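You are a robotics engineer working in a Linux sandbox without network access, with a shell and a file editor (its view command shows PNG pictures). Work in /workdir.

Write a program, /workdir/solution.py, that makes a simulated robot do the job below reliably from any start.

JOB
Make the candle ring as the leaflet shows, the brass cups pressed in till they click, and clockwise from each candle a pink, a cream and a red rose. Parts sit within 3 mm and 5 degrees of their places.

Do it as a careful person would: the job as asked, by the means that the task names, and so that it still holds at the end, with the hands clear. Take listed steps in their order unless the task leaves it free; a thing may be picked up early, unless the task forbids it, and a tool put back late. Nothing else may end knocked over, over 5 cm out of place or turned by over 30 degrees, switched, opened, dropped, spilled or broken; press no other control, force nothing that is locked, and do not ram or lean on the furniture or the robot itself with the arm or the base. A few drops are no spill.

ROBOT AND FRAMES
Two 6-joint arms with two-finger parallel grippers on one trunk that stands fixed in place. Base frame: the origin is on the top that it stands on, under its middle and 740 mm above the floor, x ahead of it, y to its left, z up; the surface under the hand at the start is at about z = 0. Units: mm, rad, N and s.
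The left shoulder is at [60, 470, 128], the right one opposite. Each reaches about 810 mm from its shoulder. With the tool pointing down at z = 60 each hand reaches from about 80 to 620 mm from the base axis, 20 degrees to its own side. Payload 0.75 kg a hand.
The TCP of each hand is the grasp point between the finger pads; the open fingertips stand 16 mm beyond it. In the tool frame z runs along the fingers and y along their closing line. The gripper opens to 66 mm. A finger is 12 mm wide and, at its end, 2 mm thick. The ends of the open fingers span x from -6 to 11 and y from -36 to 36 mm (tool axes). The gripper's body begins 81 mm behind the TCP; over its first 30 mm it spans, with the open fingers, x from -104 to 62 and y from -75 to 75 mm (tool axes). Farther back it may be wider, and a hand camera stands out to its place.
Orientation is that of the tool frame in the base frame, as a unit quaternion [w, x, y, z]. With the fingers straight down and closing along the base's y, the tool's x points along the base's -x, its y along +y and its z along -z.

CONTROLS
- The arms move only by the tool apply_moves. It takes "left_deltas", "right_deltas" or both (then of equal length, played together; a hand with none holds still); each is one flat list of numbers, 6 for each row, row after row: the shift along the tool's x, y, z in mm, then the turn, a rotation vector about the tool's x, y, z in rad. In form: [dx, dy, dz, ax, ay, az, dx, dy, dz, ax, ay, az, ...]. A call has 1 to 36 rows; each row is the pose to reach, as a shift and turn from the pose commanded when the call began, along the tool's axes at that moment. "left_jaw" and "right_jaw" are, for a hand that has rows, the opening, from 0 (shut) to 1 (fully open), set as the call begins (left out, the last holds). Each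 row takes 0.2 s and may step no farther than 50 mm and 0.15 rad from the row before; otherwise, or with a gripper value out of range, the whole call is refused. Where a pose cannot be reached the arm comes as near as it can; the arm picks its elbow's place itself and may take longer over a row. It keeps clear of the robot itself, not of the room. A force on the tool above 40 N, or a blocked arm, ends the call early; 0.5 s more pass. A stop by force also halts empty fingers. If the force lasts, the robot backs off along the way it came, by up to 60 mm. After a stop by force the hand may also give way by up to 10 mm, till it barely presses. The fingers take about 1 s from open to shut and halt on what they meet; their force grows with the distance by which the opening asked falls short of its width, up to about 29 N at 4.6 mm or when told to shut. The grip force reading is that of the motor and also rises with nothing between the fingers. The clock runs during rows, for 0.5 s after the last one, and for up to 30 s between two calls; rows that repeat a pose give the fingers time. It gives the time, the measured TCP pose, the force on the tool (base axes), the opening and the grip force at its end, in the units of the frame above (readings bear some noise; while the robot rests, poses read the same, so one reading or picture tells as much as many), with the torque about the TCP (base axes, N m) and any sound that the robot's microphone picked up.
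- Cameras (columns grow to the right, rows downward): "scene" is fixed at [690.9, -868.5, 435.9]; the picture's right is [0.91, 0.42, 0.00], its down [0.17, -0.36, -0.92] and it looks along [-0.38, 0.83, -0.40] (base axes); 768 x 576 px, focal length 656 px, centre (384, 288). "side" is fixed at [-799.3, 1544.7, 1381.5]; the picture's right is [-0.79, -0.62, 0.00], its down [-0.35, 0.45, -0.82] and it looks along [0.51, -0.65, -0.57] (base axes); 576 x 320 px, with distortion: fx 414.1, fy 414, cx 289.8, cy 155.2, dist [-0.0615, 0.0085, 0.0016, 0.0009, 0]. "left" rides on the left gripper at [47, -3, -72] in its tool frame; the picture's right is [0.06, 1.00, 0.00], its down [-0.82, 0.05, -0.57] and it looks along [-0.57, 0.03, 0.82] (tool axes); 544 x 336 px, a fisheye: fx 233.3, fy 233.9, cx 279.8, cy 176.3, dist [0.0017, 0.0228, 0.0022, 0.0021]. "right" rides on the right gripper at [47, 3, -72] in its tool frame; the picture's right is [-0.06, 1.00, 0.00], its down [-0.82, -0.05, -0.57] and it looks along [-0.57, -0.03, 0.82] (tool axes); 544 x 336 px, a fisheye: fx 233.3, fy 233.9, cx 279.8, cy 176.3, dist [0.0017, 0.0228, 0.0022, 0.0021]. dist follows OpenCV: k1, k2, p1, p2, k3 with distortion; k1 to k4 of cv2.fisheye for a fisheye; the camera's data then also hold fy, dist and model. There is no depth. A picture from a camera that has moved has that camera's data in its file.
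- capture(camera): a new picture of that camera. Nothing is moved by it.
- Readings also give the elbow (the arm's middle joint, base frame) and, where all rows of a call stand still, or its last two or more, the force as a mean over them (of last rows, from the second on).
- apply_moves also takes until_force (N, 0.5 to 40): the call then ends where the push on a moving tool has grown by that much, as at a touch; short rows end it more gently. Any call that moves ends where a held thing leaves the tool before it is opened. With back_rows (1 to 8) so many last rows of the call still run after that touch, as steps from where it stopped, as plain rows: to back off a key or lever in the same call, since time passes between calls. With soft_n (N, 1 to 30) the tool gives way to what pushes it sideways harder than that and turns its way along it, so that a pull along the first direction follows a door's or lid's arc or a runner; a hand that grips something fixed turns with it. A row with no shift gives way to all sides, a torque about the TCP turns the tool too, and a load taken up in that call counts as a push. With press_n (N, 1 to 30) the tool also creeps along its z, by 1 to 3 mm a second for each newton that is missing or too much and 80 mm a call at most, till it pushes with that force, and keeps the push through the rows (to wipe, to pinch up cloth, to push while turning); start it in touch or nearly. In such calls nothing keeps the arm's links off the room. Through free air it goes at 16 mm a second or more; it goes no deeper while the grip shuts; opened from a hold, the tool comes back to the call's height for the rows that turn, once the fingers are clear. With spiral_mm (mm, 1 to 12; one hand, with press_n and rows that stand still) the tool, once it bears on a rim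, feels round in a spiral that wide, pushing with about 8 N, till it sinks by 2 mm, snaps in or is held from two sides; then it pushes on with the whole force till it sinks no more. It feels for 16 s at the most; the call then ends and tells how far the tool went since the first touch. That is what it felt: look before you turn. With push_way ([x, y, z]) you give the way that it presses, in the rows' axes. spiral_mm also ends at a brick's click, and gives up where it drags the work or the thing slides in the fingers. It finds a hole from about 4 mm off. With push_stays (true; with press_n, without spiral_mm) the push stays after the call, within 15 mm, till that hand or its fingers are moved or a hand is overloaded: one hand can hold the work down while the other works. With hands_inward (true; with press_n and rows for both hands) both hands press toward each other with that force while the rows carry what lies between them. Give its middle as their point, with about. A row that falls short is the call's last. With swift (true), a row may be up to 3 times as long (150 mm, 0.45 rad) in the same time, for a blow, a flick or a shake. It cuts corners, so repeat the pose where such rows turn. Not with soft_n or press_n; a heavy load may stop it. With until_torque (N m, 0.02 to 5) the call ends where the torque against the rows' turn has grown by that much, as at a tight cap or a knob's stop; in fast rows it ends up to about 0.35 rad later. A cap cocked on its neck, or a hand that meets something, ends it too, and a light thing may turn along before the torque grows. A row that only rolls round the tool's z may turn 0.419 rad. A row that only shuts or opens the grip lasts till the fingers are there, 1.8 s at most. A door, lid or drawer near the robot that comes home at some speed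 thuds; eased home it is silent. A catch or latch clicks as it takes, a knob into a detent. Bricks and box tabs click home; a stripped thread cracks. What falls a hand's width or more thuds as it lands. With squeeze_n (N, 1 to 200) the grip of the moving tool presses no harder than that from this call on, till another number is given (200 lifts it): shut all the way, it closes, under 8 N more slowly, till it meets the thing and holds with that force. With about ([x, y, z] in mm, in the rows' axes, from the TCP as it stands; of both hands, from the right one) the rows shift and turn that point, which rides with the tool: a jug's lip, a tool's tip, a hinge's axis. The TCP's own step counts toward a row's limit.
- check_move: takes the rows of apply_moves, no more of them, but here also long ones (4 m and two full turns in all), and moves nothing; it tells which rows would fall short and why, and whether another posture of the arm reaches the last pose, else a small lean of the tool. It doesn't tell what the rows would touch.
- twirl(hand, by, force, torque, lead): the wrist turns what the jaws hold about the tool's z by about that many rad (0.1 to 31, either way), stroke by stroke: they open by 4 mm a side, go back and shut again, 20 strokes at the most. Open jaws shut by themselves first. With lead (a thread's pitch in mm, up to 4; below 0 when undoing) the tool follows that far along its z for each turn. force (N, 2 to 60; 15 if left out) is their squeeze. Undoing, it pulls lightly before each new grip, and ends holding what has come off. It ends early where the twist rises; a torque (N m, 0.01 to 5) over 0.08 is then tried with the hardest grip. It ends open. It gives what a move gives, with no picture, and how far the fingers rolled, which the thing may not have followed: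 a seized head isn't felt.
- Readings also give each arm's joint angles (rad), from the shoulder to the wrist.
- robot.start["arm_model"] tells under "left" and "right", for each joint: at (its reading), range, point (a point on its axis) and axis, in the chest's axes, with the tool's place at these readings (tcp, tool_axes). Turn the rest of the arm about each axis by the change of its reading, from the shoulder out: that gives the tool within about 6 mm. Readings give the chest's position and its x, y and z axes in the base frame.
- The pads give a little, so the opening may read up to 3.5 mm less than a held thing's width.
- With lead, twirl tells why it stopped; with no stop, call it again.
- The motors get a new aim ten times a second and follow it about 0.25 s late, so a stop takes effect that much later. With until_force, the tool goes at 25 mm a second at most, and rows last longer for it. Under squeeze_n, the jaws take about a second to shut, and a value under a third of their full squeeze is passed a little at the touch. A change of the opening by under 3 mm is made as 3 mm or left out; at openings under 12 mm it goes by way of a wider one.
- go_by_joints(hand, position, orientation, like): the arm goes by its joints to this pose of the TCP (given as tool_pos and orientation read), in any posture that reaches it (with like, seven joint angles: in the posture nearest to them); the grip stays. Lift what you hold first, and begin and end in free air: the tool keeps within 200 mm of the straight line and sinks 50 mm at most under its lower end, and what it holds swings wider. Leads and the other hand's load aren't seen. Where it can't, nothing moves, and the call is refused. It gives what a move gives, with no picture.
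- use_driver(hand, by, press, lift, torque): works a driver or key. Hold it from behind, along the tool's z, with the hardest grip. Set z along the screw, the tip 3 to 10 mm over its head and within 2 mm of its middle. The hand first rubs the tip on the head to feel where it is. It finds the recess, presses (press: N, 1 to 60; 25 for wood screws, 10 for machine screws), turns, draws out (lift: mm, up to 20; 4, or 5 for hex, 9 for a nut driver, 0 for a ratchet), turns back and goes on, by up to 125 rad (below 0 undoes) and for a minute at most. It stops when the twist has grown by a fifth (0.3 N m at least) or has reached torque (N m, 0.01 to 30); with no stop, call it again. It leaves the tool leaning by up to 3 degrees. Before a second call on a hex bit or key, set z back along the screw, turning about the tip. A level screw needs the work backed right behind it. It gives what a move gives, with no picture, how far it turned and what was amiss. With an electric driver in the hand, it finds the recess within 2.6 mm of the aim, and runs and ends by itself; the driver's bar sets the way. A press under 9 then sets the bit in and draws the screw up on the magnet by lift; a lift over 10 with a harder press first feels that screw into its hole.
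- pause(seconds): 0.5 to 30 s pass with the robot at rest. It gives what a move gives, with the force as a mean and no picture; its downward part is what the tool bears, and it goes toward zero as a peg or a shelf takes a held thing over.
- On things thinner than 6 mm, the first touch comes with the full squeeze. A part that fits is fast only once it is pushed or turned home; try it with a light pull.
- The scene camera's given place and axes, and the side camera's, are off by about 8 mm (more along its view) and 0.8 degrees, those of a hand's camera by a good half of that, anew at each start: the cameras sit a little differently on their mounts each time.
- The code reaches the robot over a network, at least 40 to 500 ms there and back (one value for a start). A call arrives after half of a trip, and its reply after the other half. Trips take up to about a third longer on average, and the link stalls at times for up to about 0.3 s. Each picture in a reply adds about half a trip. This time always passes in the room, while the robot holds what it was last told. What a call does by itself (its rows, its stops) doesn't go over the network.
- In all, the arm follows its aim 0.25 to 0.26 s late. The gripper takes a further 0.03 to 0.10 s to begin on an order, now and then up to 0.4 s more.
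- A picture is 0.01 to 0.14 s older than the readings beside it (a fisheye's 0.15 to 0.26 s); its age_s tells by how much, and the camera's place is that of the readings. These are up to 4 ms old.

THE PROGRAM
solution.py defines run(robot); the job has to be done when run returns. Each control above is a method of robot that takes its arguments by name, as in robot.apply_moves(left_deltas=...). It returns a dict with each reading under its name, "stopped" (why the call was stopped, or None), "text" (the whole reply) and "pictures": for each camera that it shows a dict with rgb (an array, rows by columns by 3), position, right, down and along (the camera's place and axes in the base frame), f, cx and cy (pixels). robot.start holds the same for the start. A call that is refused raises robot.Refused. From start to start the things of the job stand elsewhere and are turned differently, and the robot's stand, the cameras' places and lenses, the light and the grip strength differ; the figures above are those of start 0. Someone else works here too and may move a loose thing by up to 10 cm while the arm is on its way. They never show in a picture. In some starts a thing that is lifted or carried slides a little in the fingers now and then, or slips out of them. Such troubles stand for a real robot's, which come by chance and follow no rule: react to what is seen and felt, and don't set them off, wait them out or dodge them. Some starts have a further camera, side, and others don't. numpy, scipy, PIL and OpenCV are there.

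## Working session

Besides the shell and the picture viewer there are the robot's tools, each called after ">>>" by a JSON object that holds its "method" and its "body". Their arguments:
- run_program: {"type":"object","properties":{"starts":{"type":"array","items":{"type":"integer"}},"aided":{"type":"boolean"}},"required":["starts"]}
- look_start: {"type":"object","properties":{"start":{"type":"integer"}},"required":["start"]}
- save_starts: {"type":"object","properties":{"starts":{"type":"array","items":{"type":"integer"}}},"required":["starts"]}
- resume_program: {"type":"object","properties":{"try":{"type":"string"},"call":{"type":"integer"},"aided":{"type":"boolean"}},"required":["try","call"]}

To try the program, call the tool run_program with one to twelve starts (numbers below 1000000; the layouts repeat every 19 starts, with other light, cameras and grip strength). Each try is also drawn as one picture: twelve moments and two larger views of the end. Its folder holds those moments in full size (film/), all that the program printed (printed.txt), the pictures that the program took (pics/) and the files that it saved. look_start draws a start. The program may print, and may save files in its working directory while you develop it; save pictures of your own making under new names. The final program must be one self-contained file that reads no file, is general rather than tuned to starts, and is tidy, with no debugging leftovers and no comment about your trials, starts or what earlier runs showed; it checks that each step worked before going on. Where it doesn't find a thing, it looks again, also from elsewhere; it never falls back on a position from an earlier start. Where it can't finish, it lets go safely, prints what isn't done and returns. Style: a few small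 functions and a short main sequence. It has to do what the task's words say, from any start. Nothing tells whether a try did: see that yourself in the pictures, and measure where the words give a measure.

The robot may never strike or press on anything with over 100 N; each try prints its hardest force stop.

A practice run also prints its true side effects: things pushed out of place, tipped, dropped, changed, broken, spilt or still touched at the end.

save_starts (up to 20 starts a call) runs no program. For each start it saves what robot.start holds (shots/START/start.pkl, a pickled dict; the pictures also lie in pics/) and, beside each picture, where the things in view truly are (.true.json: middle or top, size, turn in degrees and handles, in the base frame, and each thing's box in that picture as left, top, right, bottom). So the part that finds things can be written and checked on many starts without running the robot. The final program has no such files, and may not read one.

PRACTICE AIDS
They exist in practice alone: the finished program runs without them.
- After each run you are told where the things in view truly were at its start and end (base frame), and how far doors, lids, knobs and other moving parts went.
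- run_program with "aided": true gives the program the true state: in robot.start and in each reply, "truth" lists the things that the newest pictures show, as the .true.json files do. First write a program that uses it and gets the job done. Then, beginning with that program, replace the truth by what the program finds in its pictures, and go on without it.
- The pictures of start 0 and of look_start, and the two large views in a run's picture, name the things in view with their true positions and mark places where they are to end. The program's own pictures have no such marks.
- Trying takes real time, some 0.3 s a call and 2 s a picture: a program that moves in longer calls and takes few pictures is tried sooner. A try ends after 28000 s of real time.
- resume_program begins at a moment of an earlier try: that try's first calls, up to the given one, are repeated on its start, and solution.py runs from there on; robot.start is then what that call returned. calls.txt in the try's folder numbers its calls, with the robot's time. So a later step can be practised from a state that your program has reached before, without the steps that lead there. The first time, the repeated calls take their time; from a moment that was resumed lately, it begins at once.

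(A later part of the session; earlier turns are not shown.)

>>> {"method": "run_program", "body": {"starts": [55,56,59,60,65,66,67,68,69,70], "aided": true}}

```text
start 55: the program ran to its end; ended at 2263 s after 1227 calls; force stops 0; side effects: none; picture: runs/031_start55/film.png
truly, at the start (base frame, mm): moss ring middle [305.0, -55.0, 18.0], turned -90.0 degrees; leaf collar middle [201.0, -489.0, 8.0], turned -87.0 degrees; candle middle [373.0, -243.0, 61.0], turned -89.0 degrees; leaf collar middle [1.0, -216.0, 8.0], turned -152.0 degrees; candle middle [374.0, -311.0, 61.0], turned -89.0 degrees; leaf collar middle [223.0, -369.0, 8.0], turned -167.0 degrees; candle middle [375.0, -379.0, 61.0], turned -89.0 degrees; rose head middle [287.0, 215.0, 47.0], turned -90.0 degrees; rose head middle [440.0, 144.0, 22.0], turned 50.0 degrees; rose head middle [99.0, 103.0, 22.0], turned 176.0 degrees; rose head middle [78.0, -80.0, 22.0], turned 5.0 degrees; rose head middle [431.0, 354.0, 22.0], turned -24.0 degrees; rose head middle [255.0, 401.0, 22.0], turned -173.0 degrees; rose head middle [328.0, 355.0, 22.0], turned -110.0 degrees; rose head middle [145.0, 266.0, 25.0], turned -96.0 degrees; rose head middle [185.0, 340.0, 26.0], turned -177.0 degrees
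truly, at the end (base frame, mm): moss ring middle [305.0, -53.0, 18.0], turned -90.0 degrees; leaf collar middle [257.0, 29.0, 44.0], turned -110.0 degrees; candle middle [379.0, -241.0, 61.0], turned -89.0 degrees; leaf collar middle [401.0, -53.0, 44.0], turned -101.0 degrees; candle middle [380.0, -309.0, 61.0], turned -89.0 degrees; leaf collar middle [257.0, -135.0, 44.0], turned 8.0 degrees; candle middle [381.0, -377.0, 61.0], turned -89.0 degrees; rose head middle [287.0, 215.0, 47.0], turned -90.0 degrees; rose head middle [440.0, 144.0, 22.0], turned 50.0 degrees; rose head middle [99.0, 103.0, 22.0], turned 176.0 degrees; rose head middle [78.0, -80.0, 22.0], turned 5.0 degrees; rose head middle [431.0, 354.0, 22.0], turned -24.0 degrees; rose head middle [255.0, 401.0, 22.0], turned -173.0 degrees; rose head middle [328.0, 355.0, 22.0], turned -110.0 degrees; rose head middle [145.0, 266.0, 25.0], turned -96.0 degrees; rose head middle [185.0, 340.0, 26.0], turned -177.0 degrees
141 Trouble: deliberate drop
348 Trouble: deliberate drop
558 Trouble: the fingers missed a cup
891 Trouble: a cup could not be set in
placed 6

start 56: the program ran to its end; ended at 2395 s after 1220 calls; force stops 0; side effects: none; picture: runs/031_start56/film.png
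truly, at the start (base frame, mm): moss ring middle [355.0, 95.0, 18.0], turned -90.0 degrees; leaf collar middle [265.0, -80.0, 8.0], turned -90.0 degrees; candle middle [500.0, -104.0, 61.0], turned -93.0 degrees; leaf collar middle [247.0, -203.0, 8.0], turned -59.0 degrees; candle middle [497.0, -172.0, 61.0], turned -93.0 degrees; leaf collar middle [172.0, -319.0, 8.0], turned -93.0 degrees; candle middle [493.0, -240.0, 61.0], turned -93.0 degrees; rose head middle [460.0, 446.0, 25.0], turned 64.0 degrees; rose head middle [272.0, 561.0, 22.0], turned -170.0 degrees; rose head middle [69.0, 325.0, 22.0], turned -93.0 degrees; rose head middle [360.0, 255.0, 27.0], turned 38.0 degrees; rose head middle [384.0, 544.0, 22.0], turned 5.0 degrees; rose head middle [307.0, 458.0, 47.0], turned -47.0 degrees; rose head middle [495.0, 207.0, 21.0], turned -22.0 degrees; rose head middle [93.0, 240.0, 22.0], turned 107.0 degrees; rose head middle [168.0, -24.0, 22.0], turned 59.0 degrees
truly, at the end (base frame, mm): moss ring middle [356.0, 96.0, 18.0], turned -89.0 degrees; leaf collar middle [265.0, -80.0, 8.0], turned -90.0 degrees; candle middle [500.0, -104.0, 61.0], turned -93.0 degrees; leaf collar middle [247.0, -203.0, 8.0], turned -59.0 degrees; candle middle [497.0, -172.0, 61.0], turned -93.0 degrees; leaf collar middle [172.0, -319.0, 8.0], turned -93.0 degrees; candle middle [493.0, -240.0, 61.0], turned -93.0 degrees; rose head middle [462.0, 449.0, 25.0], turned 69.0 degrees; rose head middle [272.0, 561.0, 22.0], turned -170.0 degrees; rose head middle [69.0, 325.0, 22.0], turned -93.0 degrees; rose head middle [358.0, 256.0, 27.0], turned 42.0 degrees; rose head middle [384.0, 544.0, 22.0], turned 5.0 degrees; rose head middle [307.0, 458.0, 47.0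], turned -47.0 degrees; rose head middle [495.0, 207.0, 21.0], turned -22.0 degrees; rose head middle [93.0, 240.0, 22.0], turned 107.0 degrees; rose head middle [168.0, -24.0, 22.0], turned 59.0 degrees
175 Trouble: deliberate drop
387 Trouble: deliberate drop
583 Trouble: no cup is in sight and reach
709 Trouble: no cup is in sight and reach
831 Trouble: no cup is in sight and reach
953 Trouble: no cup is in sight and reach
1095 Trouble: deliberate drop
1220 Trouble: no cup is in sight and reach
placed 2

start 59: the program ran to its end; ended at 3831 s after 2144 calls; force stops 0; side effects: none; picture: runs/031_start59/film.png
truly, at the start (base frame, mm): moss ring middle [390.0, 0.0, 18.0], turned -90.0 degrees; leaf collar middle [204.0, -202.0, 8.0], turned -104.0 degrees; candle middle [415.0, -217.0, 61.0], turned -88.0 degrees; leaf collar middle [202.0, -70.0, 8.0], turned -93.0 degrees; candle middle [417.0, -285.0, 61.0], turned -88.0 degrees; leaf collar middle [302.0, -442.0, 8.0], turned 175.0 degrees; candle middle [419.0, -353.0, 61.0], turned -88.0 degrees; rose head middle [100.0, 70.0, 22.0], turned -76.0 degrees; rose head middle [253.0, 376.0, 27.0], turned -148.0 degrees; rose head middle [494.0, 312.0, 22.0], turned -92.0 degrees; rose head middle [65.0, 241.0, 22.0], turned -70.0 degrees; rose head middle [485.0, 192.0, 22.0], turned 161.0 degrees; rose head middle [199.0, 325.0, 22.0], turned 176.0 degrees; rose head middle [480.0, 426.0, 22.0], turned 23.0 degrees; rose head middle [334.0, 192.0, 47.0], turned 47.0 degrees; rose head middle [370.0, 428.0, 22.0], turned 35.0 degrees
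truly, at the end (base frame, mm): moss ring middle [390.0, 1.0, 18.0], turned -90.0 degrees; leaf collar middle [344.0, -82.0, 44.0], turned -103.0 degrees; candle middle [415.0, -217.0, 61.0], turned -88.0 degrees; leaf collar middle [486.0, 1.0, 44.0], turned -92.0 degrees; candle middle [417.0, -285.0, 61.0], turned -88.0 degrees; leaf collar middle [135.0, 21.0, 8.0], turned -74.0 degrees; candle middle [419.0, -353.0, 61.0], turned -88.0 degrees; rose head middle [98.0, 78.0, 21.0], turned -74.0 degrees; rose head middle [257.0, 378.0, 26.0], turned -150.0 degrees; rose head middle [494.0, 312.0, 22.0], turned -92.0 degrees; rose head middle [65.0, 241.0, 22.0], turned -70.0 degrees; rose head middle [485.0, 192.0, 22.0], turned 161.0 degrees; rose head middle [199.0, 325.0, 22.0], turned 176.0 degrees; rose head middle [480.0, 426.0, 22.0], turned 23.0 degrees; rose head middle [334.0, 193.0, 47.0], turned 47.0 degrees; rose head middle [370.0, 428.0, 22.0], turned 35.0 degrees
175 Trouble: deliberate drop
386 Trouble: deliberate drop
597 Trouble: deliberate drop
931 Trouble: a cup could not be set in
1072 Trouble: the right arm stopped: stopped in row 12 (right hand): the held thing left the tool; the commanded pose is now the measured one
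1384 Trouble: deliberate drop
1530 Trouble: the right arm stopped: stopped in row 3 (right hand): the held thing left the tool; the commanded pose is now the measured one
1672 Trouble: the fingers missed a collar
1824 Trouble: a collar is not where it was
1983 Trouble: a collar is not where it was
2138 Trouble: a collar is not where it was
placed 5

start 60: the program ran to its end; ended at 3071 s after 1598 calls; force stops 0; side effects: none; picture: runs/031_start60/film.png
truly, at the start (base frame, mm): moss ring middle [315.0, -49.0, 18.0], turned -92.0 degrees; leaf collar middle [100.0, -230.0, 8.0], turned -43.0 degrees; candle middle [379.0, -257.0, 61.0], turned -90.0 degrees; leaf collar middle [370.0, -507.0, 8.0], turned 151.0 degrees; candle middle [379.0, -325.0, 61.0], turned -90.0 degrees; leaf collar middle [225.0, -509.0, 8.0], turned -171.0 degrees; candle middle [379.0, -393.0, 61.0], turned -90.0 degrees; rose head middle [118.0, 85.0, 22.0], turned -145.0 degrees; rose head middle [212.0, 290.0, 47.0], turned -19.0 degrees; rose head middle [106.0, -93.0, 22.0], turned -177.0 degrees; rose head middle [0.0, 156.0, 22.0], turned 154.0 degrees; rose head middle [111.0, 338.0, 22.0], turned 93.0 degrees; rose head middle [443.0, 144.0, 22.0], turned -5.0 degrees; rose head middle [410.0, 305.0, 26.0], turned 91.0 degrees; rose head middle [288.0, 395.0, 22.0], turned 151.0 degrees; rose head middle [210.0, 215.0, 47.0], turned 118.0 degrees
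truly, at the end (base frame, mm): 
142 Trouble: deliberate drop
349 Trouble: deliberate drop
590 Trouble: deliberate drop
855 Trouble: deliberate drop
1004 Trouble: a collar is not where it was
1151 Trouble: a collar is not where it was
1297 Trouble: the right arm stopped: stopped in row 3 (right hand): the held thing left the tool; the commanded pose is now the measured one
1435 Trouble: the fingers missed a collar
1595 Trouble: a collar is not where it was
placed 5

start 65: the program ran to its end; ended at 2306 s after 1038 calls; force stops 0; side effects: none; picture: runs/031_start65/film.png
truly, at the start (base frame, mm): moss ring middle [377.0, -36.0, 18.0], turned -86.0 degrees; leaf collar middle [246.0, -442.0, 8.0], turned -4.0 degrees; candle middle [429.0, -207.0, 61.0], turned -90.0 degrees; leaf collar middle [282.0, -253.0, 8.0], turned 166.0 degrees; candle middle [429.0, -275.0, 61.0], turned -90.0 degrees; leaf collar middle [159.0, -322.0, 8.0], turned -135.0 degrees; candle middle [429.0, -343.0, 61.0], turned -90.0 degrees; rose head middle [340.0, 424.0, 22.0], turned 98.0 degrees; rose head middle [162.0, 92.0, 15.0], turned -72.0 degrees; rose head middle [274.0, 101.0, 15.0], turned 107.0 degrees; rose head middle [177.0, -2.0, 22.0], turned -60.0 degrees; rose head middle [92.0, 226.0, 21.0], turned 93.0 degrees; rose head middle [490.0, 449.0, 22.0], turned -30.0 degrees; rose head middle [151.0, 261.0, 21.0], turned 92.0 degrees; rose head middle [485.0, 192.0, 22.0], turned 127.0 degrees; rose head middle [114.0, 327.0, 21.0], turned 69.0 degrees
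truly, at the end (base frame, mm): moss ring middle [377.0, -36.0, 18.0], turned -86.0 degrees; leaf collar middle [472.0, -29.0, 44.0], turned 157.0 degrees; candle middle [429.0, -207.0, 61.0], turned -90.0 degrees; leaf collar middle [323.0, 43.0, 44.0], turned 178.0 degrees; candle middle [429.0, -275.0, 61.0], turned -90.0 degrees; leaf collar middle [335.0, -121.0, 44.0], turned -42.0 degrees; candle middle [429.0, -343.0, 61.0], turned -90.0 degrees; rose head middle [340.0, 424.0, 22.0], turned 98.0 degrees; rose head middle [162.0, 92.0, 15.0], turned -72.0 degrees; rose head middle [268.0, 125.0, 15.0], turned 133.0 degrees; rose head middle [176.0, -5.0, 15.0], turned -58.0 degrees; rose head middle [92.0, 226.0, 21.0], turned 93.0 degrees; rose head middle [490.0, 449.0, 22.0], turned -30.0 degrees; rose head middle [151.0, 261.0, 21.0], turned 92.0 degrees; rose head middle [485.0, 192.0, 22.0], turned 127.0 degrees; rose head middle [114.0, 327.0, 21.0], turned 69.0 degrees
144 Trouble: deliberate drop
353 Trouble: deliberate drop
571 Trouble: deliberate drop
871 Trouble: deliberate drop
placed 6

start 66: the program ran to its end; ended at 2514 s after 1362 calls; force stops 0; side effects: none; picture: runs/031_start66/film.png
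truly, at the start (base frame, mm): moss ring middle [355.0, -5.0, 18.0], turned -90.0 degrees; leaf collar middle [234.0, -199.0, 8.0], turned -80.0 degrees; candle middle [429.0, -207.0, 61.0], turned -90.0 degrees; leaf collar middle [115.0, -37.0, 8.0], turned 28.0 degrees; candle middle [429.0, -275.0, 61.0], turned -90.0 degrees; leaf collar middle [224.0, -379.0, 8.0], turned -44.0 degrees; candle middle [429.0, -343.0, 61.0], turned -90.0 degrees; rose head middle [337.0, 265.0, 47.0], turned -90.0 degrees; rose head middle [202.0, 453.0, 22.0], turned 0.0 degrees; rose head middle [119.0, 160.0, 22.0], turned 50.0 degrees; rose head middle [287.0, 476.0, 22.0], turned -17.0 degrees; rose head middle [488.0, 383.0, 22.0], turned -2.0 degrees; rose head middle [354.0, 436.0, 21.0], turned -118.0 degrees; rose head middle [476.0, 269.0, 24.0], turned 96.0 degrees; rose head middle [386.0, 155.0, 27.0], turned 39.0 degrees; rose head middle [137.0, 274.0, 22.0], turned 89.0 degrees
truly, at the end (base frame, mm): moss ring middle [355.0, -5.0, 18.0], turned -90.0 degrees; leaf collar middle [451.0, -5.0, 44.0], turned -59.0 degrees; candle middle [429.0, -207.0, 61.0], turned -90.0 degrees; leaf collar middle [308.0, -87.0, 44.0], turned -41.0 degrees; candle middle [429.0, -275.0, 61.0], turned -90.0 degrees; leaf collar middle [307.0, 77.0, 44.0], turned 157.0 degrees; candle middle [429.0, -343.0, 61.0], turned -90.0 degrees; rose head middle [337.0, 265.0, 47.0], turned -90.0 degrees; rose head middle [202.0, 453.0, 22.0], turned 0.0 degrees; rose head middle [119.0, 160.0, 22.0], turned 50.0 degrees; rose head middle [287.0, 476.0, 22.0], turned -17.0 degrees; rose head middle [488.0, 383.0, 22.0], turned -2.0 degrees; rose head middle [354.0, 436.0, 21.0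], turned -118.0 degrees; rose head middle [476.0, 269.0, 24.0], turned 96.0 degrees; rose head middle [386.0, 155.0, 27.0], turned 39.0 degrees; rose head middle [137.0, 274.0, 22.0], turned 89.0 degrees
140 Trouble: deliberate drop
352 Trouble: deliberate drop
684 Trouble: a cup could not be set in
896 Trouble: deliberate drop
1192 Trouble: deliberate drop
placed 6

start 67: the program ran to its end; ended at 3209 s after 1483 calls; force stops 0; side effects: none; picture: runs/031_start67/film.png
truly, at the start (base frame, mm): moss ring middle [319.0, -35.0, 18.0], turned -98.0 degrees; leaf collar middle [127.0, -135.0, 8.0], turned -84.0 degrees; candle middle [364.0, -253.0, 61.0], turned -90.0 degrees; leaf collar middle [150.0, -346.0, 8.0], turned -44.0 degrees; candle middle [364.0, -321.0, 61.0], turned -90.0 degrees; leaf collar middle [229.0, -486.0, 8.0], turned 77.0 degrees; candle middle [364.0, -389.0, 61.0], turned -90.0 degrees; rose head middle [431.0, 356.0, 22.0], turned 62.0 degrees; rose head middle [354.0, 386.0, 22.0], turned -50.0 degrees; rose head middle [50.0, 221.0, 22.0], turned -133.0 degrees; rose head middle [103.0, 317.0, 22.0], turned 135.0 degrees; rose head middle [436.0, 195.0, 22.0], turned 88.0 degrees; rose head middle [262.0, 405.0, 22.0], turned -131.0 degrees; rose head middle [360.0, 290.0, 47.0], turned -24.0 degrees; rose head middle [443.0, 272.0, 22.0], turned 5.0 degrees; rose head middle [210.0, 215.0, 47.0], turned 118.0 degrees
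truly, at the end (base frame, mm): moss ring middle [321.0, -32.0, 18.0], turned -98.0 degrees; leaf collar middle [415.0, -44.0, 44.0], turned -29.0 degrees; candle middle [364.0, -253.0, 61.0], turned -90.0 degrees; leaf collar middle [284.0, 56.0, 44.0], turned 147.0 degrees; candle middle [364.0, -321.0, 61.0], turned -90.0 degrees; leaf collar middle [262.0, -107.0, 44.0], turned -101.0 degrees; candle middle [364.0, -389.0, 61.0], turned -90.0 degrees; rose head middle [431.0, 356.0, 22.0], turned 62.0 degrees; rose head middle [354.0, 386.0, 22.0], turned -50.0 degrees; rose head middle [50.0, 221.0, 22.0], turned -133.0 degrees; rose head middle [103.0, 317.0, 22.0], turned 135.0 degrees; rose head middle [436.0, 195.0, 22.0], turned 88.0 degrees; rose head middle [262.0, 405.0, 22.0], turned -131.0 degrees; rose head middle [360.0, 290.0, 47.0], turned -24.0 degrees; rose head middle [443.0, 272.0, 22.0], turned 5.0 degrees; rose head middle [210.0, 215.0, 47.0], turned 118.0 degrees
142 Trouble: deliberate drop
357 Trouble: deliberate drop
514 Trouble: the right arm stopped: stopped in row 5 (right hand): the held thing left the tool; the commanded pose is now the measured one
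726 Trouble: deliberate drop
881 Trouble: a cup is not where it was
1019 Trouble: the right arm stopped: stopped in row 7 (right hand): the held thing left the tool; the commanded pose is now the measured one
1316 Trouble: deliberate drop
placed 6

start 68: the program ran to its end; ended at 3986 s after 2078 calls; force stops 0; side effects: none; picture: runs/031_start68/film.png
truly, at the start (base frame, mm): moss ring middle [355.0, -55.0, 18.0], turned -90.0 degrees; leaf collar middle [167.0, -171.0, 8.0], turned 101.0 degrees; candle middle [391.0, -275.0, 61.0], turned -107.0 degrees; leaf collar middle [415.0, -540.0, 8.0], turned -98.0 degrees; candle middle [370.0, -340.0, 61.0], turned -107.0 degrees; leaf collar middle [142.0, -332.0, 8.0], turned 155.0 degrees; candle middle [350.0, -405.0, 61.0], turned -107.0 degrees; rose head middle [495.0, 343.0, 22.0], turned 19.0 degrees; rose head middle [224.0, 290.0, 27.0], turned -74.0 degrees; rose head middle [459.0, 55.0, 15.0], turned 53.0 degrees; rose head middle [286.0, 407.0, 22.0], turned -127.0 degrees; rose head middle [461.0, 242.0, 22.0], turned 179.0 degrees; rose head middle [228.0, 110.0, 15.0], turned 31.0 degrees; rose head middle [394.0, 392.0, 22.0], turned -18.0 degrees; rose head middle [334.0, 142.0, 47.0], turned 47.0 degrees; rose head middle [120.0, 69.0, 22.0], turned 152.0 degrees
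truly, at the end (base frame, mm): moss ring middle [354.0, -56.0, 18.0], turned -90.0 degrees; leaf collar middle [307.0, -139.0, 44.0], turned 139.0 degrees; candle middle [391.0, -275.0, 61.0], turned -107.0 degrees; leaf collar middle [449.0, -56.0, 44.0], turned -142.0 degrees; candle middle [370.0, -340.0, 61.0], turned -107.0 degrees; leaf collar middle [91.0, -28.0, 8.0], turned 157.0 degrees; candle middle [350.0, -405.0, 61.0], turned -107.0 degrees; rose head middle [495.0, 343.0, 22.0], turned 19.0 degrees; rose head middle [224.0, 290.0, 27.0], turned -74.0 degrees; rose head middle [459.0, 55.0, 15.0], turned 53.0 degrees; rose head middle [286.0, 407.0, 22.0], turned -127.0 degrees; rose head middle [461.0, 242.0, 22.0], turned 179.0 degrees; rose head middle [228.0, 110.0, 15.0], turned 31.0 degrees; rose head middle [394.0, 392.0, 22.0], turned -18.0 degrees; rose head middle [334.0, 142.0, 47.0], turned 47.0 degrees; rose head middle [112.0, 65.0, 15.0], turned 147.0 degrees
133 Trouble: a cup is not where it was
308 Trouble: deliberate drop
517 Trouble: deliberate drop
724 Trouble: a cup is not where it was
856 Trouble: a cup is not where it was
999 Trouble: deliberate drop
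1314 Trouble: deliberate drop
1471 Trouble: a collar is not where it was
1613 Trouble: the fingers missed a collar
1763 Trouble: a collar is not where it was
1921 Trouble: a collar is not where it was
2075 Trouble: a collar is not where it was
placed 5

start 69: the program ran to its end; ended at 2170 s after 1136 calls; force stops 0; side effects: none; picture: runs/031_start69/film.png
truly, at the start (base frame, mm): moss ring middle [346.0, -28.0, 18.0], turned -87.0 degrees; leaf collar middle [133.0, -207.0, 8.0], turned -147.0 degrees; candle middle [419.0, -204.0, 61.0], turned -92.0 degrees; leaf collar middle [535.0, -309.0, 8.0], turned -101.0 degrees; candle middle [416.0, -272.0, 61.0], turned -92.0 degrees; leaf collar middle [206.0, -418.0, 8.0], turned -14.0 degrees; candle middle [413.0, -340.0, 61.0], turned -92.0 degrees; rose head middle [216.0, 159.0, 25.0], turned -55.0 degrees; rose head middle [66.0, 231.0, 22.0], turned 148.0 degrees; rose head middle [535.0, -52.0, 22.0], turned 81.0 degrees; rose head middle [283.0, 174.0, 47.0], turned -173.0 degrees; rose head middle [412.0, 263.0, 47.0], turned -164.0 degrees; rose head middle [495.0, 252.0, 22.0], turned 166.0 degrees; rose head middle [354.0, 442.0, 22.0], turned -176.0 degrees; rose head middle [128.0, 51.0, 22.0], turned -166.0 degrees; rose head middle [170.0, 278.0, 22.0], turned -35.0 degrees
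truly, at the end (base frame, mm): moss ring middle [346.0, -28.0, 18.0], turned -87.0 degrees; leaf collar middle [441.0, -22.0, 44.0], turned -102.0 degrees; candle middle [419.0, -204.0, 61.0], turned -92.0 degrees; leaf collar middle [303.0, -111.0, 44.0], turned -151.0 degrees; leaf collar middle [295.0, 52.0, 44.0], turned -110.0 degrees; candle middle [413.0, -340.0, 61.0], turned -92.0 degrees; rose head middle [216.0, 159.0, 25.0], turned -55.0 degrees; rose head middle [66.0, 231.0, 22.0], turned 148.0 degrees; rose head middle [535.0, -52.0, 22.0], turned 81.0 degrees; rose head middle [283.0, 174.0, 47.0], turned -173.0 degrees; rose head middle [412.0, 263.0, 47.0], turned -164.0 degrees; rose head middle [495.0, 252.0, 22.0], turned 166.0 degrees; rose head middle [354.0, 442.0, 22.0], turned -176.0 degrees; rose head middle [128.0, 51.0, 22.0], turned -166.0 degrees; rose head middle [170.0, 278.0, 22.0], turned -35.0 degrees; candle cup middle [441.0, -23.0, 40.0], turned -116.0 degrees
140 Trouble: deliberate drop
347 Trouble: deliberate drop
553 Trouble: deliberate drop
678 Trouble: no cup is in sight and reach
969 Trouble: deliberate drop
placed 6

start 70: the program ran to its end; ended at 1825 s after 1023 calls; force stops 0; side effects: none; picture: runs/031_start70/film.png
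truly, at the start (base frame, mm): moss ring middle [340.0, -2.0, 18.0], turned -88.0 degrees; leaf collar middle [279.0, -413.0, 8.0], turned -81.0 degrees; candle middle [429.0, -207.0, 61.0], turned -90.0 degrees; leaf collar middle [281.0, -291.0, 8.0], turned 88.0 degrees; candle middle [429.0, -275.0, 61.0], turned -90.0 degrees; leaf collar middle [56.0, -274.0, 8.0], turned -76.0 degrees; candle middle [429.0, -343.0, 61.0], turned -90.0 degrees; rose head middle [496.0, 235.0, 22.0], turned 87.0 degrees; rose head middle [110.0, 286.0, 22.0], turned 174.0 degrees; rose head middle [414.0, 451.0, 22.0], turned 90.0 degrees; rose head middle [200.0, 210.0, 25.0], turned -61.0 degrees; rose head middle [496.0, 125.0, 22.0], turned -1.0 degrees; rose head middle [210.0, 448.0, 22.0], turned 95.0 degrees; rose head middle [451.0, 339.0, 26.0], turned 124.0 degrees; rose head middle [123.0, -12.0, 22.0], turned -42.0 degrees; rose head middle [312.0, 431.0, 22.0], turned 154.0 degrees
truly, at the end (base frame, mm): moss ring middle [340.0, -2.0, 18.0], turned -88.0 degrees; leaf collar middle [296.0, -86.0, 44.0], turned -167.0 degrees; candle middle [429.0, -207.0, 61.0], turned -90.0 degrees; leaf collar middle [435.0, 1.0, 44.0], turned 67.0 degrees; candle middle [429.0, -275.0, 61.0], turned -90.0 degrees; leaf collar middle [290.0, 78.0, 44.0], turned -86.0 degrees; candle middle [429.0, -343.0, 61.0], turned -90.0 degrees; rose head middle [496.0, 235.0, 22.0], turned 87.0 degrees; rose head middle [110.0, 286.0, 22.0], turned 174.0 degrees; rose head middle [414.0, 451.0, 22.0], turned 90.0 degrees; rose head middle [200.0, 210.0, 25.0], turned -61.0 degrees; rose head middle [496.0, 125.0, 22.0], turned -1.0 degrees; rose head middle [210.0, 448.0, 22.0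], turned 95.0 degrees; rose head middle [451.0, 339.0, 26.0], turned 124.0 degrees; rose head middle [123.0, -12.0, 22.0], turned -42.0 degrees; rose head middle [312.0, 431.0, 22.0], turned 154.0 degrees
140 Trouble: deliberate drop
271 Trouble: a cup is not where it was
477 Trouble: deliberate drop
857 Trouble: deliberate drop
placed 6
```

```bash
cd /workdir/dev; for s in 55 56 59 60 65 66 67 68 69 70; do echo "=== $s"; python pr.py 031_start$s | grep -v 'deliberate\|survey' | cut -c1-200 | sed 's/ M[0-9.]*\/[0-9]*J[0-9.]*\/[0-9]* L.*/ ok/; s/ L-\?[0-9] L-\?[0-9] O.*/ ok/' | tr -s '\n'; done
```

```text
=== 55

126 cup 0: pick r(153,-207,13) r8 s0.8 g26 DROP(146,-196,98)
266 cup 0: pick r(453,-374,12) r9 s0.8 g26 M0.5/1 Hl7 Hr26 M0.5/1 ok
333 cup 4: pick r(521,-171,13) r9 s0.8 g26 DROP(533,-167,49)
473 cup 4: pick r(479,-173,13) r9 s0.8 g25 M0.6/1 T3 Hl7 Hr26 M0.6/1 ok
541 cup 8: pick r(265,-345,14) r-1 s0.7 ~ g45
  !! Trouble: the fingers missed a cup
683 cup 8: pick r(264,-347,17) r3 s0.8 g26 M0.3/3 M0.3/4 T2 Hl0 M0.3/0 M0.3/0 M0.3/0 M0.3/0 M0.3/0 DOWN(121,-6)
752 cup 8: pick l(121,-6,15) r9 s0.8 g26 M0.3/2 T-0 Hr0 T6 M0.3/1 M0.3/1 M0.3/1 M0.3/1 M0.3/1 M0.3/1 DOWN(121,9)
826 cup 8: pick r(121,9,15) r9 s0.8 g26 M0.3/1 M0.3/1 M0.3/1 M0.3/1 M0.3/1 M0.3/1 M0.3/1 DOWN(122,-8)
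  !! Trouble: a cup could not be set in
1016 cup 8: pick l(125,-11,13) r8 s0.8 g26 M0.6/1 T7 Hr7 Hl26 M0.6/2 ok
1082 collar 0: pick r(-2,-217,8) r9 s0.7 g33 M0.6/1 ok
1119 collar 4: pick r(213,-382,9) r9 s0.6 g33 M0.6/2 M0.6/0 ok
1167 collar 8: pick r(196,-490,7) r9 s0.7 g33 DOWN(130,-0)
1185 collar 8: pick l(130,-0,9) r9 s0.5 g33 M0.6/1 ok
1227 end t=2263 6 [301.39 -54.56   0.  ]
=== 56

126 cup 0: pick r(399,-362,14) r9 s0.8 g26 M0.6/0 T0 Hl7 Hr26 M0.6/1 DROP(310,17,152) heard: thud
301 cup 0: pick r(472,-324,13) r8 s0.8 g26 M0.6/1 T8 Hl7 Hr26 M0.6/2 ok
369 cup 4: pick r(569,-19,13) r-1 s0.9 g26 DROP(576,-6,44)
509 cup 4: pick l(390,138,14) r-3 s0.7 g26 M0.6/2 T8 Hr6 Hl26 M0.6/1 ok
583 cup 8:
  !! Trouble: no cup is in sight and reach
709 cup 8:
  !! Trouble: no cup is in sight and reach
831 cup 8:
  !! Trouble: no cup is in sight and reach
953 cup 8:
  !! Trouble: no cup is in sight and reach
1075 cup 8: pick r(555,-112,14) r6 s0.8 g6 DROP(566,-120,43)
1220 cup 8:
  !! Trouble: no cup is in sight and reach
1220 end t=2395 2 [358.72  96.46   0.02]
=== 59

126 cup 0: pick r(281,-328,14) r9 s0.8 g26 M0.7/1 T1 Hl7 Hr26 M0.6/1 DROP(376,-6,120) heard: thud
301 cup 0: pick r(502,-427,13) r9 s0.8 g26 M0.7/0 T1 Hl7 Hr26 M0.6/1 M0.6/0J0.6/0 ~ L1 L5 P8 P13 P18 ♪ P23 P28
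371 cup 4: pick r(656,-173,12) r4 s0.8 g26 DROP(648,-162,48)
508 cup 4: pick r(416,41,14) r2 s0.6 g26 M0.6/8 Hl8 Hr26 M0.6/1 ok
575 cup 8: pick r(768,-339,13) r-4 s0.8 ~ g26 DROP(781,-335,43)
722 cup 8: pick r(722,-349,13) r9 s0.8 g26 M0.3/2 M0.3/2 M0.2/1J0.2/0 M0.3/0 M0.3/0 M0.3/0 M0.3/0 M0.3/0 DOWN(99,-93)
792 cup 8: pick l(99,-93,15) r9 s0.8 g26 M0.3/1 M0.3/2 M0.3/1 M0.3/1 M0.3/2 M0.3/2 M0.3/2 DOWN(201,47)
855 cup 8: pick l(201,47,15) r9 s0.8 g26 M0.4/2 T-2 Hr0 M0.3/1 M0.3/0 M0.3/0 M0.3/1 M0.3/0 T2 Hr0 T8 M0.3/0 DOWN(213,30)
  !! Trouble: a cup could not be set in
1056 cup 8: pick r(208,31,13) r8 s0.8 g26 STOP(the held thing left the tool; the commanded pose is now the ) heard: thud
  !! Trouble: the right arm stopped: stopped in row 12 (right hand): the held thing left the tool; the commanded pose is now the measured one
1197 cup 8: pick l(330,123,13) r-2 s0.6 g26 DOWN(154,-12)
1224 cup 8: pick r(154,-12,16) r9 s0.8 g26 M0.6/1 T10 Hl7 Hr26 M0.6/1 ok
1293 collar 0: pick r(204,-72,8) r9 s0.7 g33 M0.3/1 ok
1328 collar 4: pick r(206,-204,8) r9 s0.7 g34 M0.2/1 ok
1363 collar 8: pick r(305,-443,8) r9 s0.7 g34 DROP(348,69,168)
1510 collar 8: pick r(401,13,6) r9 s0.6 ~ g32 STOP(the held thing left the tool; the commanded pose is now the )
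  !! Trouble: the right arm stopped: stopped in row 3 (right hand): the held thing left the tool; the commanded pose is now the measured one
1655 collar 8: pick r(405,17,6) r9 s0.6 ~ STOP(the held thing left the tool; the commanded pose is now the ) g0
  !! Trouble: the fingers missed a collar
1797 collar 8: pick r(411,22,6) r9 s0.5 g32 DOWN(190,-1)
1817 collar 8: pick l(190,-1,37) r9 s0.0
  !! Trouble: a collar is not where it was
1953 collar 8: pick r(161,45,6) r9 s0.6 g33 DOWN(131,-20)
1976 collar 8: pick r(131,-20,37) r9 s0.0
  !! Trouble: a collar is not where it was
2108 collar 8: pick r(103,24,6) r9 s0.6 g33 DOWN(151,-20)
2131 collar 8: pick l(151,-20,36) r8 s0.0
  !! Trouble: a collar is not where it was
2144 end t=3831 5 [391.94  -0.     0.01]
=== 60

126 cup 0: pick r(237,-208,13) r8 s0.8 g26 DROP(219,-24,204) heard: thud
267 cup 0: pick r(237,-32,49) r8 s0.6 g26 M0.5/1 T5 Hl6 Hr26 M0.5/1 ok
334 cup 4: pick r(482,-190,13) r9 s0.8 g26 DROP(485,-203,44)
474 cup 4: pick r(216,-383,13) r9 s0.8 g26 M0.3/1 Hl6 Hr26 M0.5/1 ok
541 cup 8: pick r(479,-183,13) r8 s0.8 g26 M0.5/0 T5 Hl7 Hr26 M0.5/1 DROP(271,34,112)
713 cup 8: pick r(272,34,64) r9 s0.8 g26 M0.5/0 ok
758 collar 0: pick r(100,-230,8) r9 s0.7 g34 M0.5/0 ok
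794 collar 4: pick r(370,-507,7) r9 s0.7 g33 M0.7/2 ok
831 collar 8: pick r(224,-509,7) r9 s0.7 g33 T2 DROP(359,-290,206)
981 collar 8: pick r(300,-331,36) r9 s0.7 g32 DOWN(151,-200)
998 collar 8: pick r(151,-200,36) r9 s0.0
  !! Trouble: a collar is not where it was
1126 collar 8: pick r(115,-175,7) r9 s0.6 g32 DOWN(130,0)
1143 collar 8: pick r(130,0,36) r9 s0.0
  !! Trouble: a collar is not where it was
1276 collar 8: T2 pick r(94,18,6) r3 s0.6 ~ g32 STOP(the held thing left the tool; the commanded pose is now the )
  !! Trouble: the right arm stopped: stopped in row 3 (right hand): the held thing left the tool; the commanded pose is now the measured one
1422 collar 8: pick l(75,40,6) r9 s0.5 STOP(the held thing left the tool; the commanded pose is now the ) g0
  !! Trouble: the fingers missed a collar
1560 collar 8: pick l(76,21,6) r8 s0.5 ~ g32 DOWN(132,-0)
1589 collar 8: pick l(132,-0,37) r9 s0.0
  !! Trouble: a collar is not where it was
1598 end t=3071 5 [315.7  -49.79  -0.03]
=== 65

126 cup 0: pick r(123,-134,13) r8 s0.8 g26 DROP(157,-99,185) heard: thud
269 cup 0: pick r(508,-380,13) r9 s0.8 g26 M0.5/1 T1 Hl7 Hr26 M0.5/1 ok
336 cup 4: pick r(499,-258,13) r4 s0.8 g26 DROP(493,-272,48)
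478 cup 4: pick r(523,-222,13) r8 s0.8 g26 M0.6/1 T5 Hl7 Hr26 M0.5/1 ok
554 cup 8: pick l(271,56,13) r-2 s0.6 g26 DROP(281,66,44)
699 cup 8: pick r(220,44,13) r8 s0.8 g26 M0.6/2 T2 Hl7 Hr26 M0.5/1 ok
765 collar 0: pick r(242,-445,8) r9 s0.7 g34 M0.4/1 ok
808 collar 4: pick r(156,-325,8) r9 s0.3 g33 M0.3/4 ok
850 collar 8: pick r(278,-256,8) r9 s0.7 g34 DROP(334,-72,121)
997 collar 8: pick l(347,-53,7) r6 s0.6 g34 M0.6/1 ok
1038 end t=2306 6 [373.63 -38.27   0.07]
=== 66

126 cup 0: pick r(352,-436,13) r8 s0.8 g26 DROP(342,-426,48)
265 cup 0: pick r(123,-185,13) r9 s0.8 g26 M0.7/2 Hl7 Hr26 M0.5/1 ok
334 cup 4: pick r(543,-160,12) r9 s0.8 g26 DROP(421,-90,136) heard: thud
477 cup 4: pick r(357,-26,30) r9 s0.2 g25 M0.3/16 T2 M0.4/3J0.2/3 T-1 T2 M0.4/1 Hl0 M0.3/1 Hl0 M0.4/0 DOWN(170,31)
544 cup 4: pick l(170,31,24) r9 s0.8 g26 M0.3/1 M0.3/1 M0.3/1 M0.3/1 M0.3/1 Hr0 T4 M0.3/0 M0.3/1 DOWN(120,53)
616 cup 4: pick l(120,53,16) r9 s0.6 g26 M0.2/7 M0.3/7 M0.3/7 M0.2/7 M0.2/7 M0.3/8 M0.2/8 ~ DOWN(110,46)
  !! Trouble: a cup could not be set in
809 cup 4: pick r(111,46,13) r7 s0.8 g25 M0.6/1 T10 Hl7 Hr26 M0.6/2 ok
879 cup 8: pick r(368,-448,13) r9 s0.7 g7 DROP(367,-447,60)
1021 cup 8: pick r(371,-412,13) r8 s0.8 g26 M0.6/2 T4 Hl7 Hr26 M0.5/1 ok
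1085 collar 0: pick r(237,-199,8) r9 s0.6 g33 M0.3/1 ok
1126 collar 4: pick r(119,-37,8) r9 s0.7 g33 M0.7/1 ok
1169 collar 8: pick r(226,-379,8) r9 s0.7 g33 DROP(311,74,119)
1318 collar 8: pick l(384,-1,8) r9 s0.6 g33 M0.2/1 ok
1362 end t=2514 6 [358.24  -4.48   0.01]
=== 67

126 cup 0: pick r(454,-448,12) r9 s0.8 g26 DROP(440,-447,95)
267 cup 0: pick r(513,-160,13) r9 s0.8 g26 M0.5/0 Hl7 Hr26 M0.6/2 ok
340 cup 4: pick r(321,-453,13) r7 s0.8 g26 DROP(331,-461,95) heard: thud
482 cup 4: pick r(479,-447,13) r9 s0.6 g7 DOWN(127,30)
500 cup 4: pick r(127,30,15) r9 s0.8 g26 STOP(the held thing left the tool; the commanded pose is now the ) heard: thud
  !! Trouble: the right arm stopped: stopped in row 5 (right hand): the held thing left the tool; the commanded pose is now the measured one
639 cup 4: pick l(105,127,11) r9 s0.8 g26 M0.6/1 T6 Hr7 Hl26 M0.6/2 M0.5/0J0.5/0 ~ L3 L7 P8 P13 ♪ P18 P23
708 cup 8: T-1 pick r(177,-453,12) r-1 s0.6 g7 DROP(181,-439,46)
854 cup 8: pick r(189,-413,12) r8 s0.7 g7 DOWN(127,31)
875 cup 8: pick r(127,31,17) r9 s0.1
  !! Trouble: a cup is not where it was
1006 cup 8: pick r(142,39,14) r9 s0.8 g26 STOP(the held thing left the tool; the commanded pose is now the )
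  !! Trouble: the right arm stopped: stopped in row 7 (right hand): the held thing left the tool; the commanded pose is now the measured one
1144 cup 8: pick r(139,47,13) r8 s0.8 g26 M0.6/2 T6 ~ Hl7 Hr26 M0.6/2 ok
1216 collar 0: pick r(126,-134,8) r9 s0.6 g33 T2 M0.7/1 ok
1254 collar 4: pick r(212,-521,8) r9 s0.7 g34 M0.6/2 ok
1294 collar 8: pick r(150,-345,8) r9 s0.7 g33 DROP(233,-77,131)
1439 collar 8: pick r(151,-52,8) r9 s0.7 g33 M0.6/1 ok
1483 end t=3209 6 [318.56 -30.33  -0.13]
=== 68

126 cup 0: pick r(144,-85,13) r8 s0.0
  !! Trouble: a cup is not where it was
259 cup 0: pick r(272,-545,14) r9 s0.8 g26 M0.6/1 Hl7 Hr26 M0.5/1 DROP(301,-30,149) heard: thud
434 cup 0: pick l(143,-20,13) r8 s0.8 g26 M0.5/1 Hr7 Hl26 M0.6/1 ok
501 cup 4: pick r(344,-39,13) r8 s0.8 g26 DROP(355,-48,46)
645 cup 4: pick r(591,-277,12) r9 s0.8 g26 M0.6/1 T2 Hl7 Hr26 M0.6/1 ok
717 cup 8: pick r(297,-34,36) r5 s0.2
  !! Trouble: a cup is not where it was
850 cup 8: pick r(297,-34,33) r1 s0.1
  !! Trouble: a cup is not where it was
982 cup 8: pick r(306,-33,19) r6 s0.5 g26 DROP(296,-36,64)
1125 cup 8: pick r(320,-24,15) r9 s0.6 g6 DOWN(144,-30)
1144 cup 8: pick r(144,-30,16) r9 s0.8 g26 M0.6/1 Hl7 Hr26 M0.5/1 ok
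1215 collar 0: pick r(420,-532,7) r9 s0.7 g33 M0.5/1 ok
1250 collar 4: pick r(168,-166,8) r9 s0.5 g33 M0.6/1 ok
1291 collar 8: pick r(145,-328,8) r9 s0.6 g33 DROP(304,22,165) heard: thud
1440 collar 8: pick l(344,-82,6) r9 s0.4 ~ g33 DOWN(151,-20)
1463 collar 8: pick r(151,-20,37) r9 s0.0
  !! Trouble: a collar is not where it was
1599 collar 8: pick l(144,-53,6) r9 s0.6 STOP(the held thing left the tool; the commanded pose is now the ) g0
  !! Trouble: the fingers missed a collar
1738 collar 8: pick r(131,-66,6) r9 s0.6 g32 DOWN(170,-2)
1757 collar 8: pick r(170,-2,35) r9 s0.0
  !! Trouble: a collar is not where it was
1888 collar 8: pick r(132,24,7) r9 s0.6 ~ g32 DOWN(151,-20)
1914 collar 8: pick l(151,-20,35) r9 s0.0
  !! Trouble: a collar is not where it was
2049 collar 8: pick r(120,-9,6) r9 s0.6 g33 DOWN(151,-40)
2069 collar 8: pick r(151,-40,36) r9 s0.0
  !! Trouble: a collar is not where it was
2078 end t=3986 5 [353.39 -48.86   0.02]
=== 69

126 cup 0: pick r(395,-426,14) r8 s0.8 g26 DROP(409,-429,47)
265 cup 0: pick r(124,-308,14) r9 s0.8 g26 M0.5/1 T2 Hl7 Hr26 M0.5/1 ok
331 cup 4: pick r(565,-154,13) r8 s0.8 g26 DROP(575,-164,98)
472 cup 4: pick r(516,-109,13) r7 s0.8 g26 M0.6/1 T9 Hl7 Hr26 M0.5/0 ok
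537 cup 8: pick r(369,-421,16) r9 s0.6 g6 DROP(367,-421,111)
678 cup 8:
  !! Trouble: no cup is in sight and reach
800 cup 8: pick r(379,-405,14) r8 s0.8 g26 M0.4/2 Hl7 Hr26 M0.5/1 ok
864 collar 0: pick r(134,-205,8) r9 s0.7 g33 M0.7/0 ~ ok
905 collar 4: pick r(536,-306,8) r9 s0.7 g33 M0.7/2 ok
947 collar 8: pick r(207,-416,8) r9 s0.7 g33 DROP(313,-9,236) heard: thud
1095 collar 8: pick r(361,-17,8) r9 s0.7 g33 M0.6/1 ok
1136 end t=2170 6 [346.66 -24.74   0.06]
=== 70

126 cup 0: pick r(206,-171,13) r8 s0.8 g26 DROP(213,-184,49)
265 cup 0: pick r(546,-310,13) r9 s0.0
  !! Trouble: a cup is not where it was
396 cup 0: pick r(497,-332,13) r9 s0.8 g26 M0.6/1 Hl6 Hr26 M0.6/1 ok
460 cup 4: pick r(530,-36,13) r3 s0.8 g26 DROP(539,-44,95) heard: thud
602 cup 4: pick r(488,-32,14) r3 s0.8 g26 M0.4/2 Hl7 Hr26 M0.6/1 ok
668 cup 8: pick r(196,-155,17) r9 s0.8 g6 T8 DOWN(82,108)
691 cup 8: pick l(82,108,16) r9 s0.8 g26 M0.6/1 Hr6 Hl26 M0.5/0 ok
760 collar 0: pick r(284,-291,9) r9 s0.7 g33 M0.3/2 ok
796 collar 4: pick r(282,-412,9) r9 s0.7 g34 M0.3/1 ok
837 collar 8: pick r(58,-274,9) r9 s0.7 g33 DROP(293,74,131)
983 collar 8: pick r(322,8,8) r9 s0.3 g33 M0.6/2 ok
1023 end t=1825 6 [342.38  -0.98   0.03]
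```

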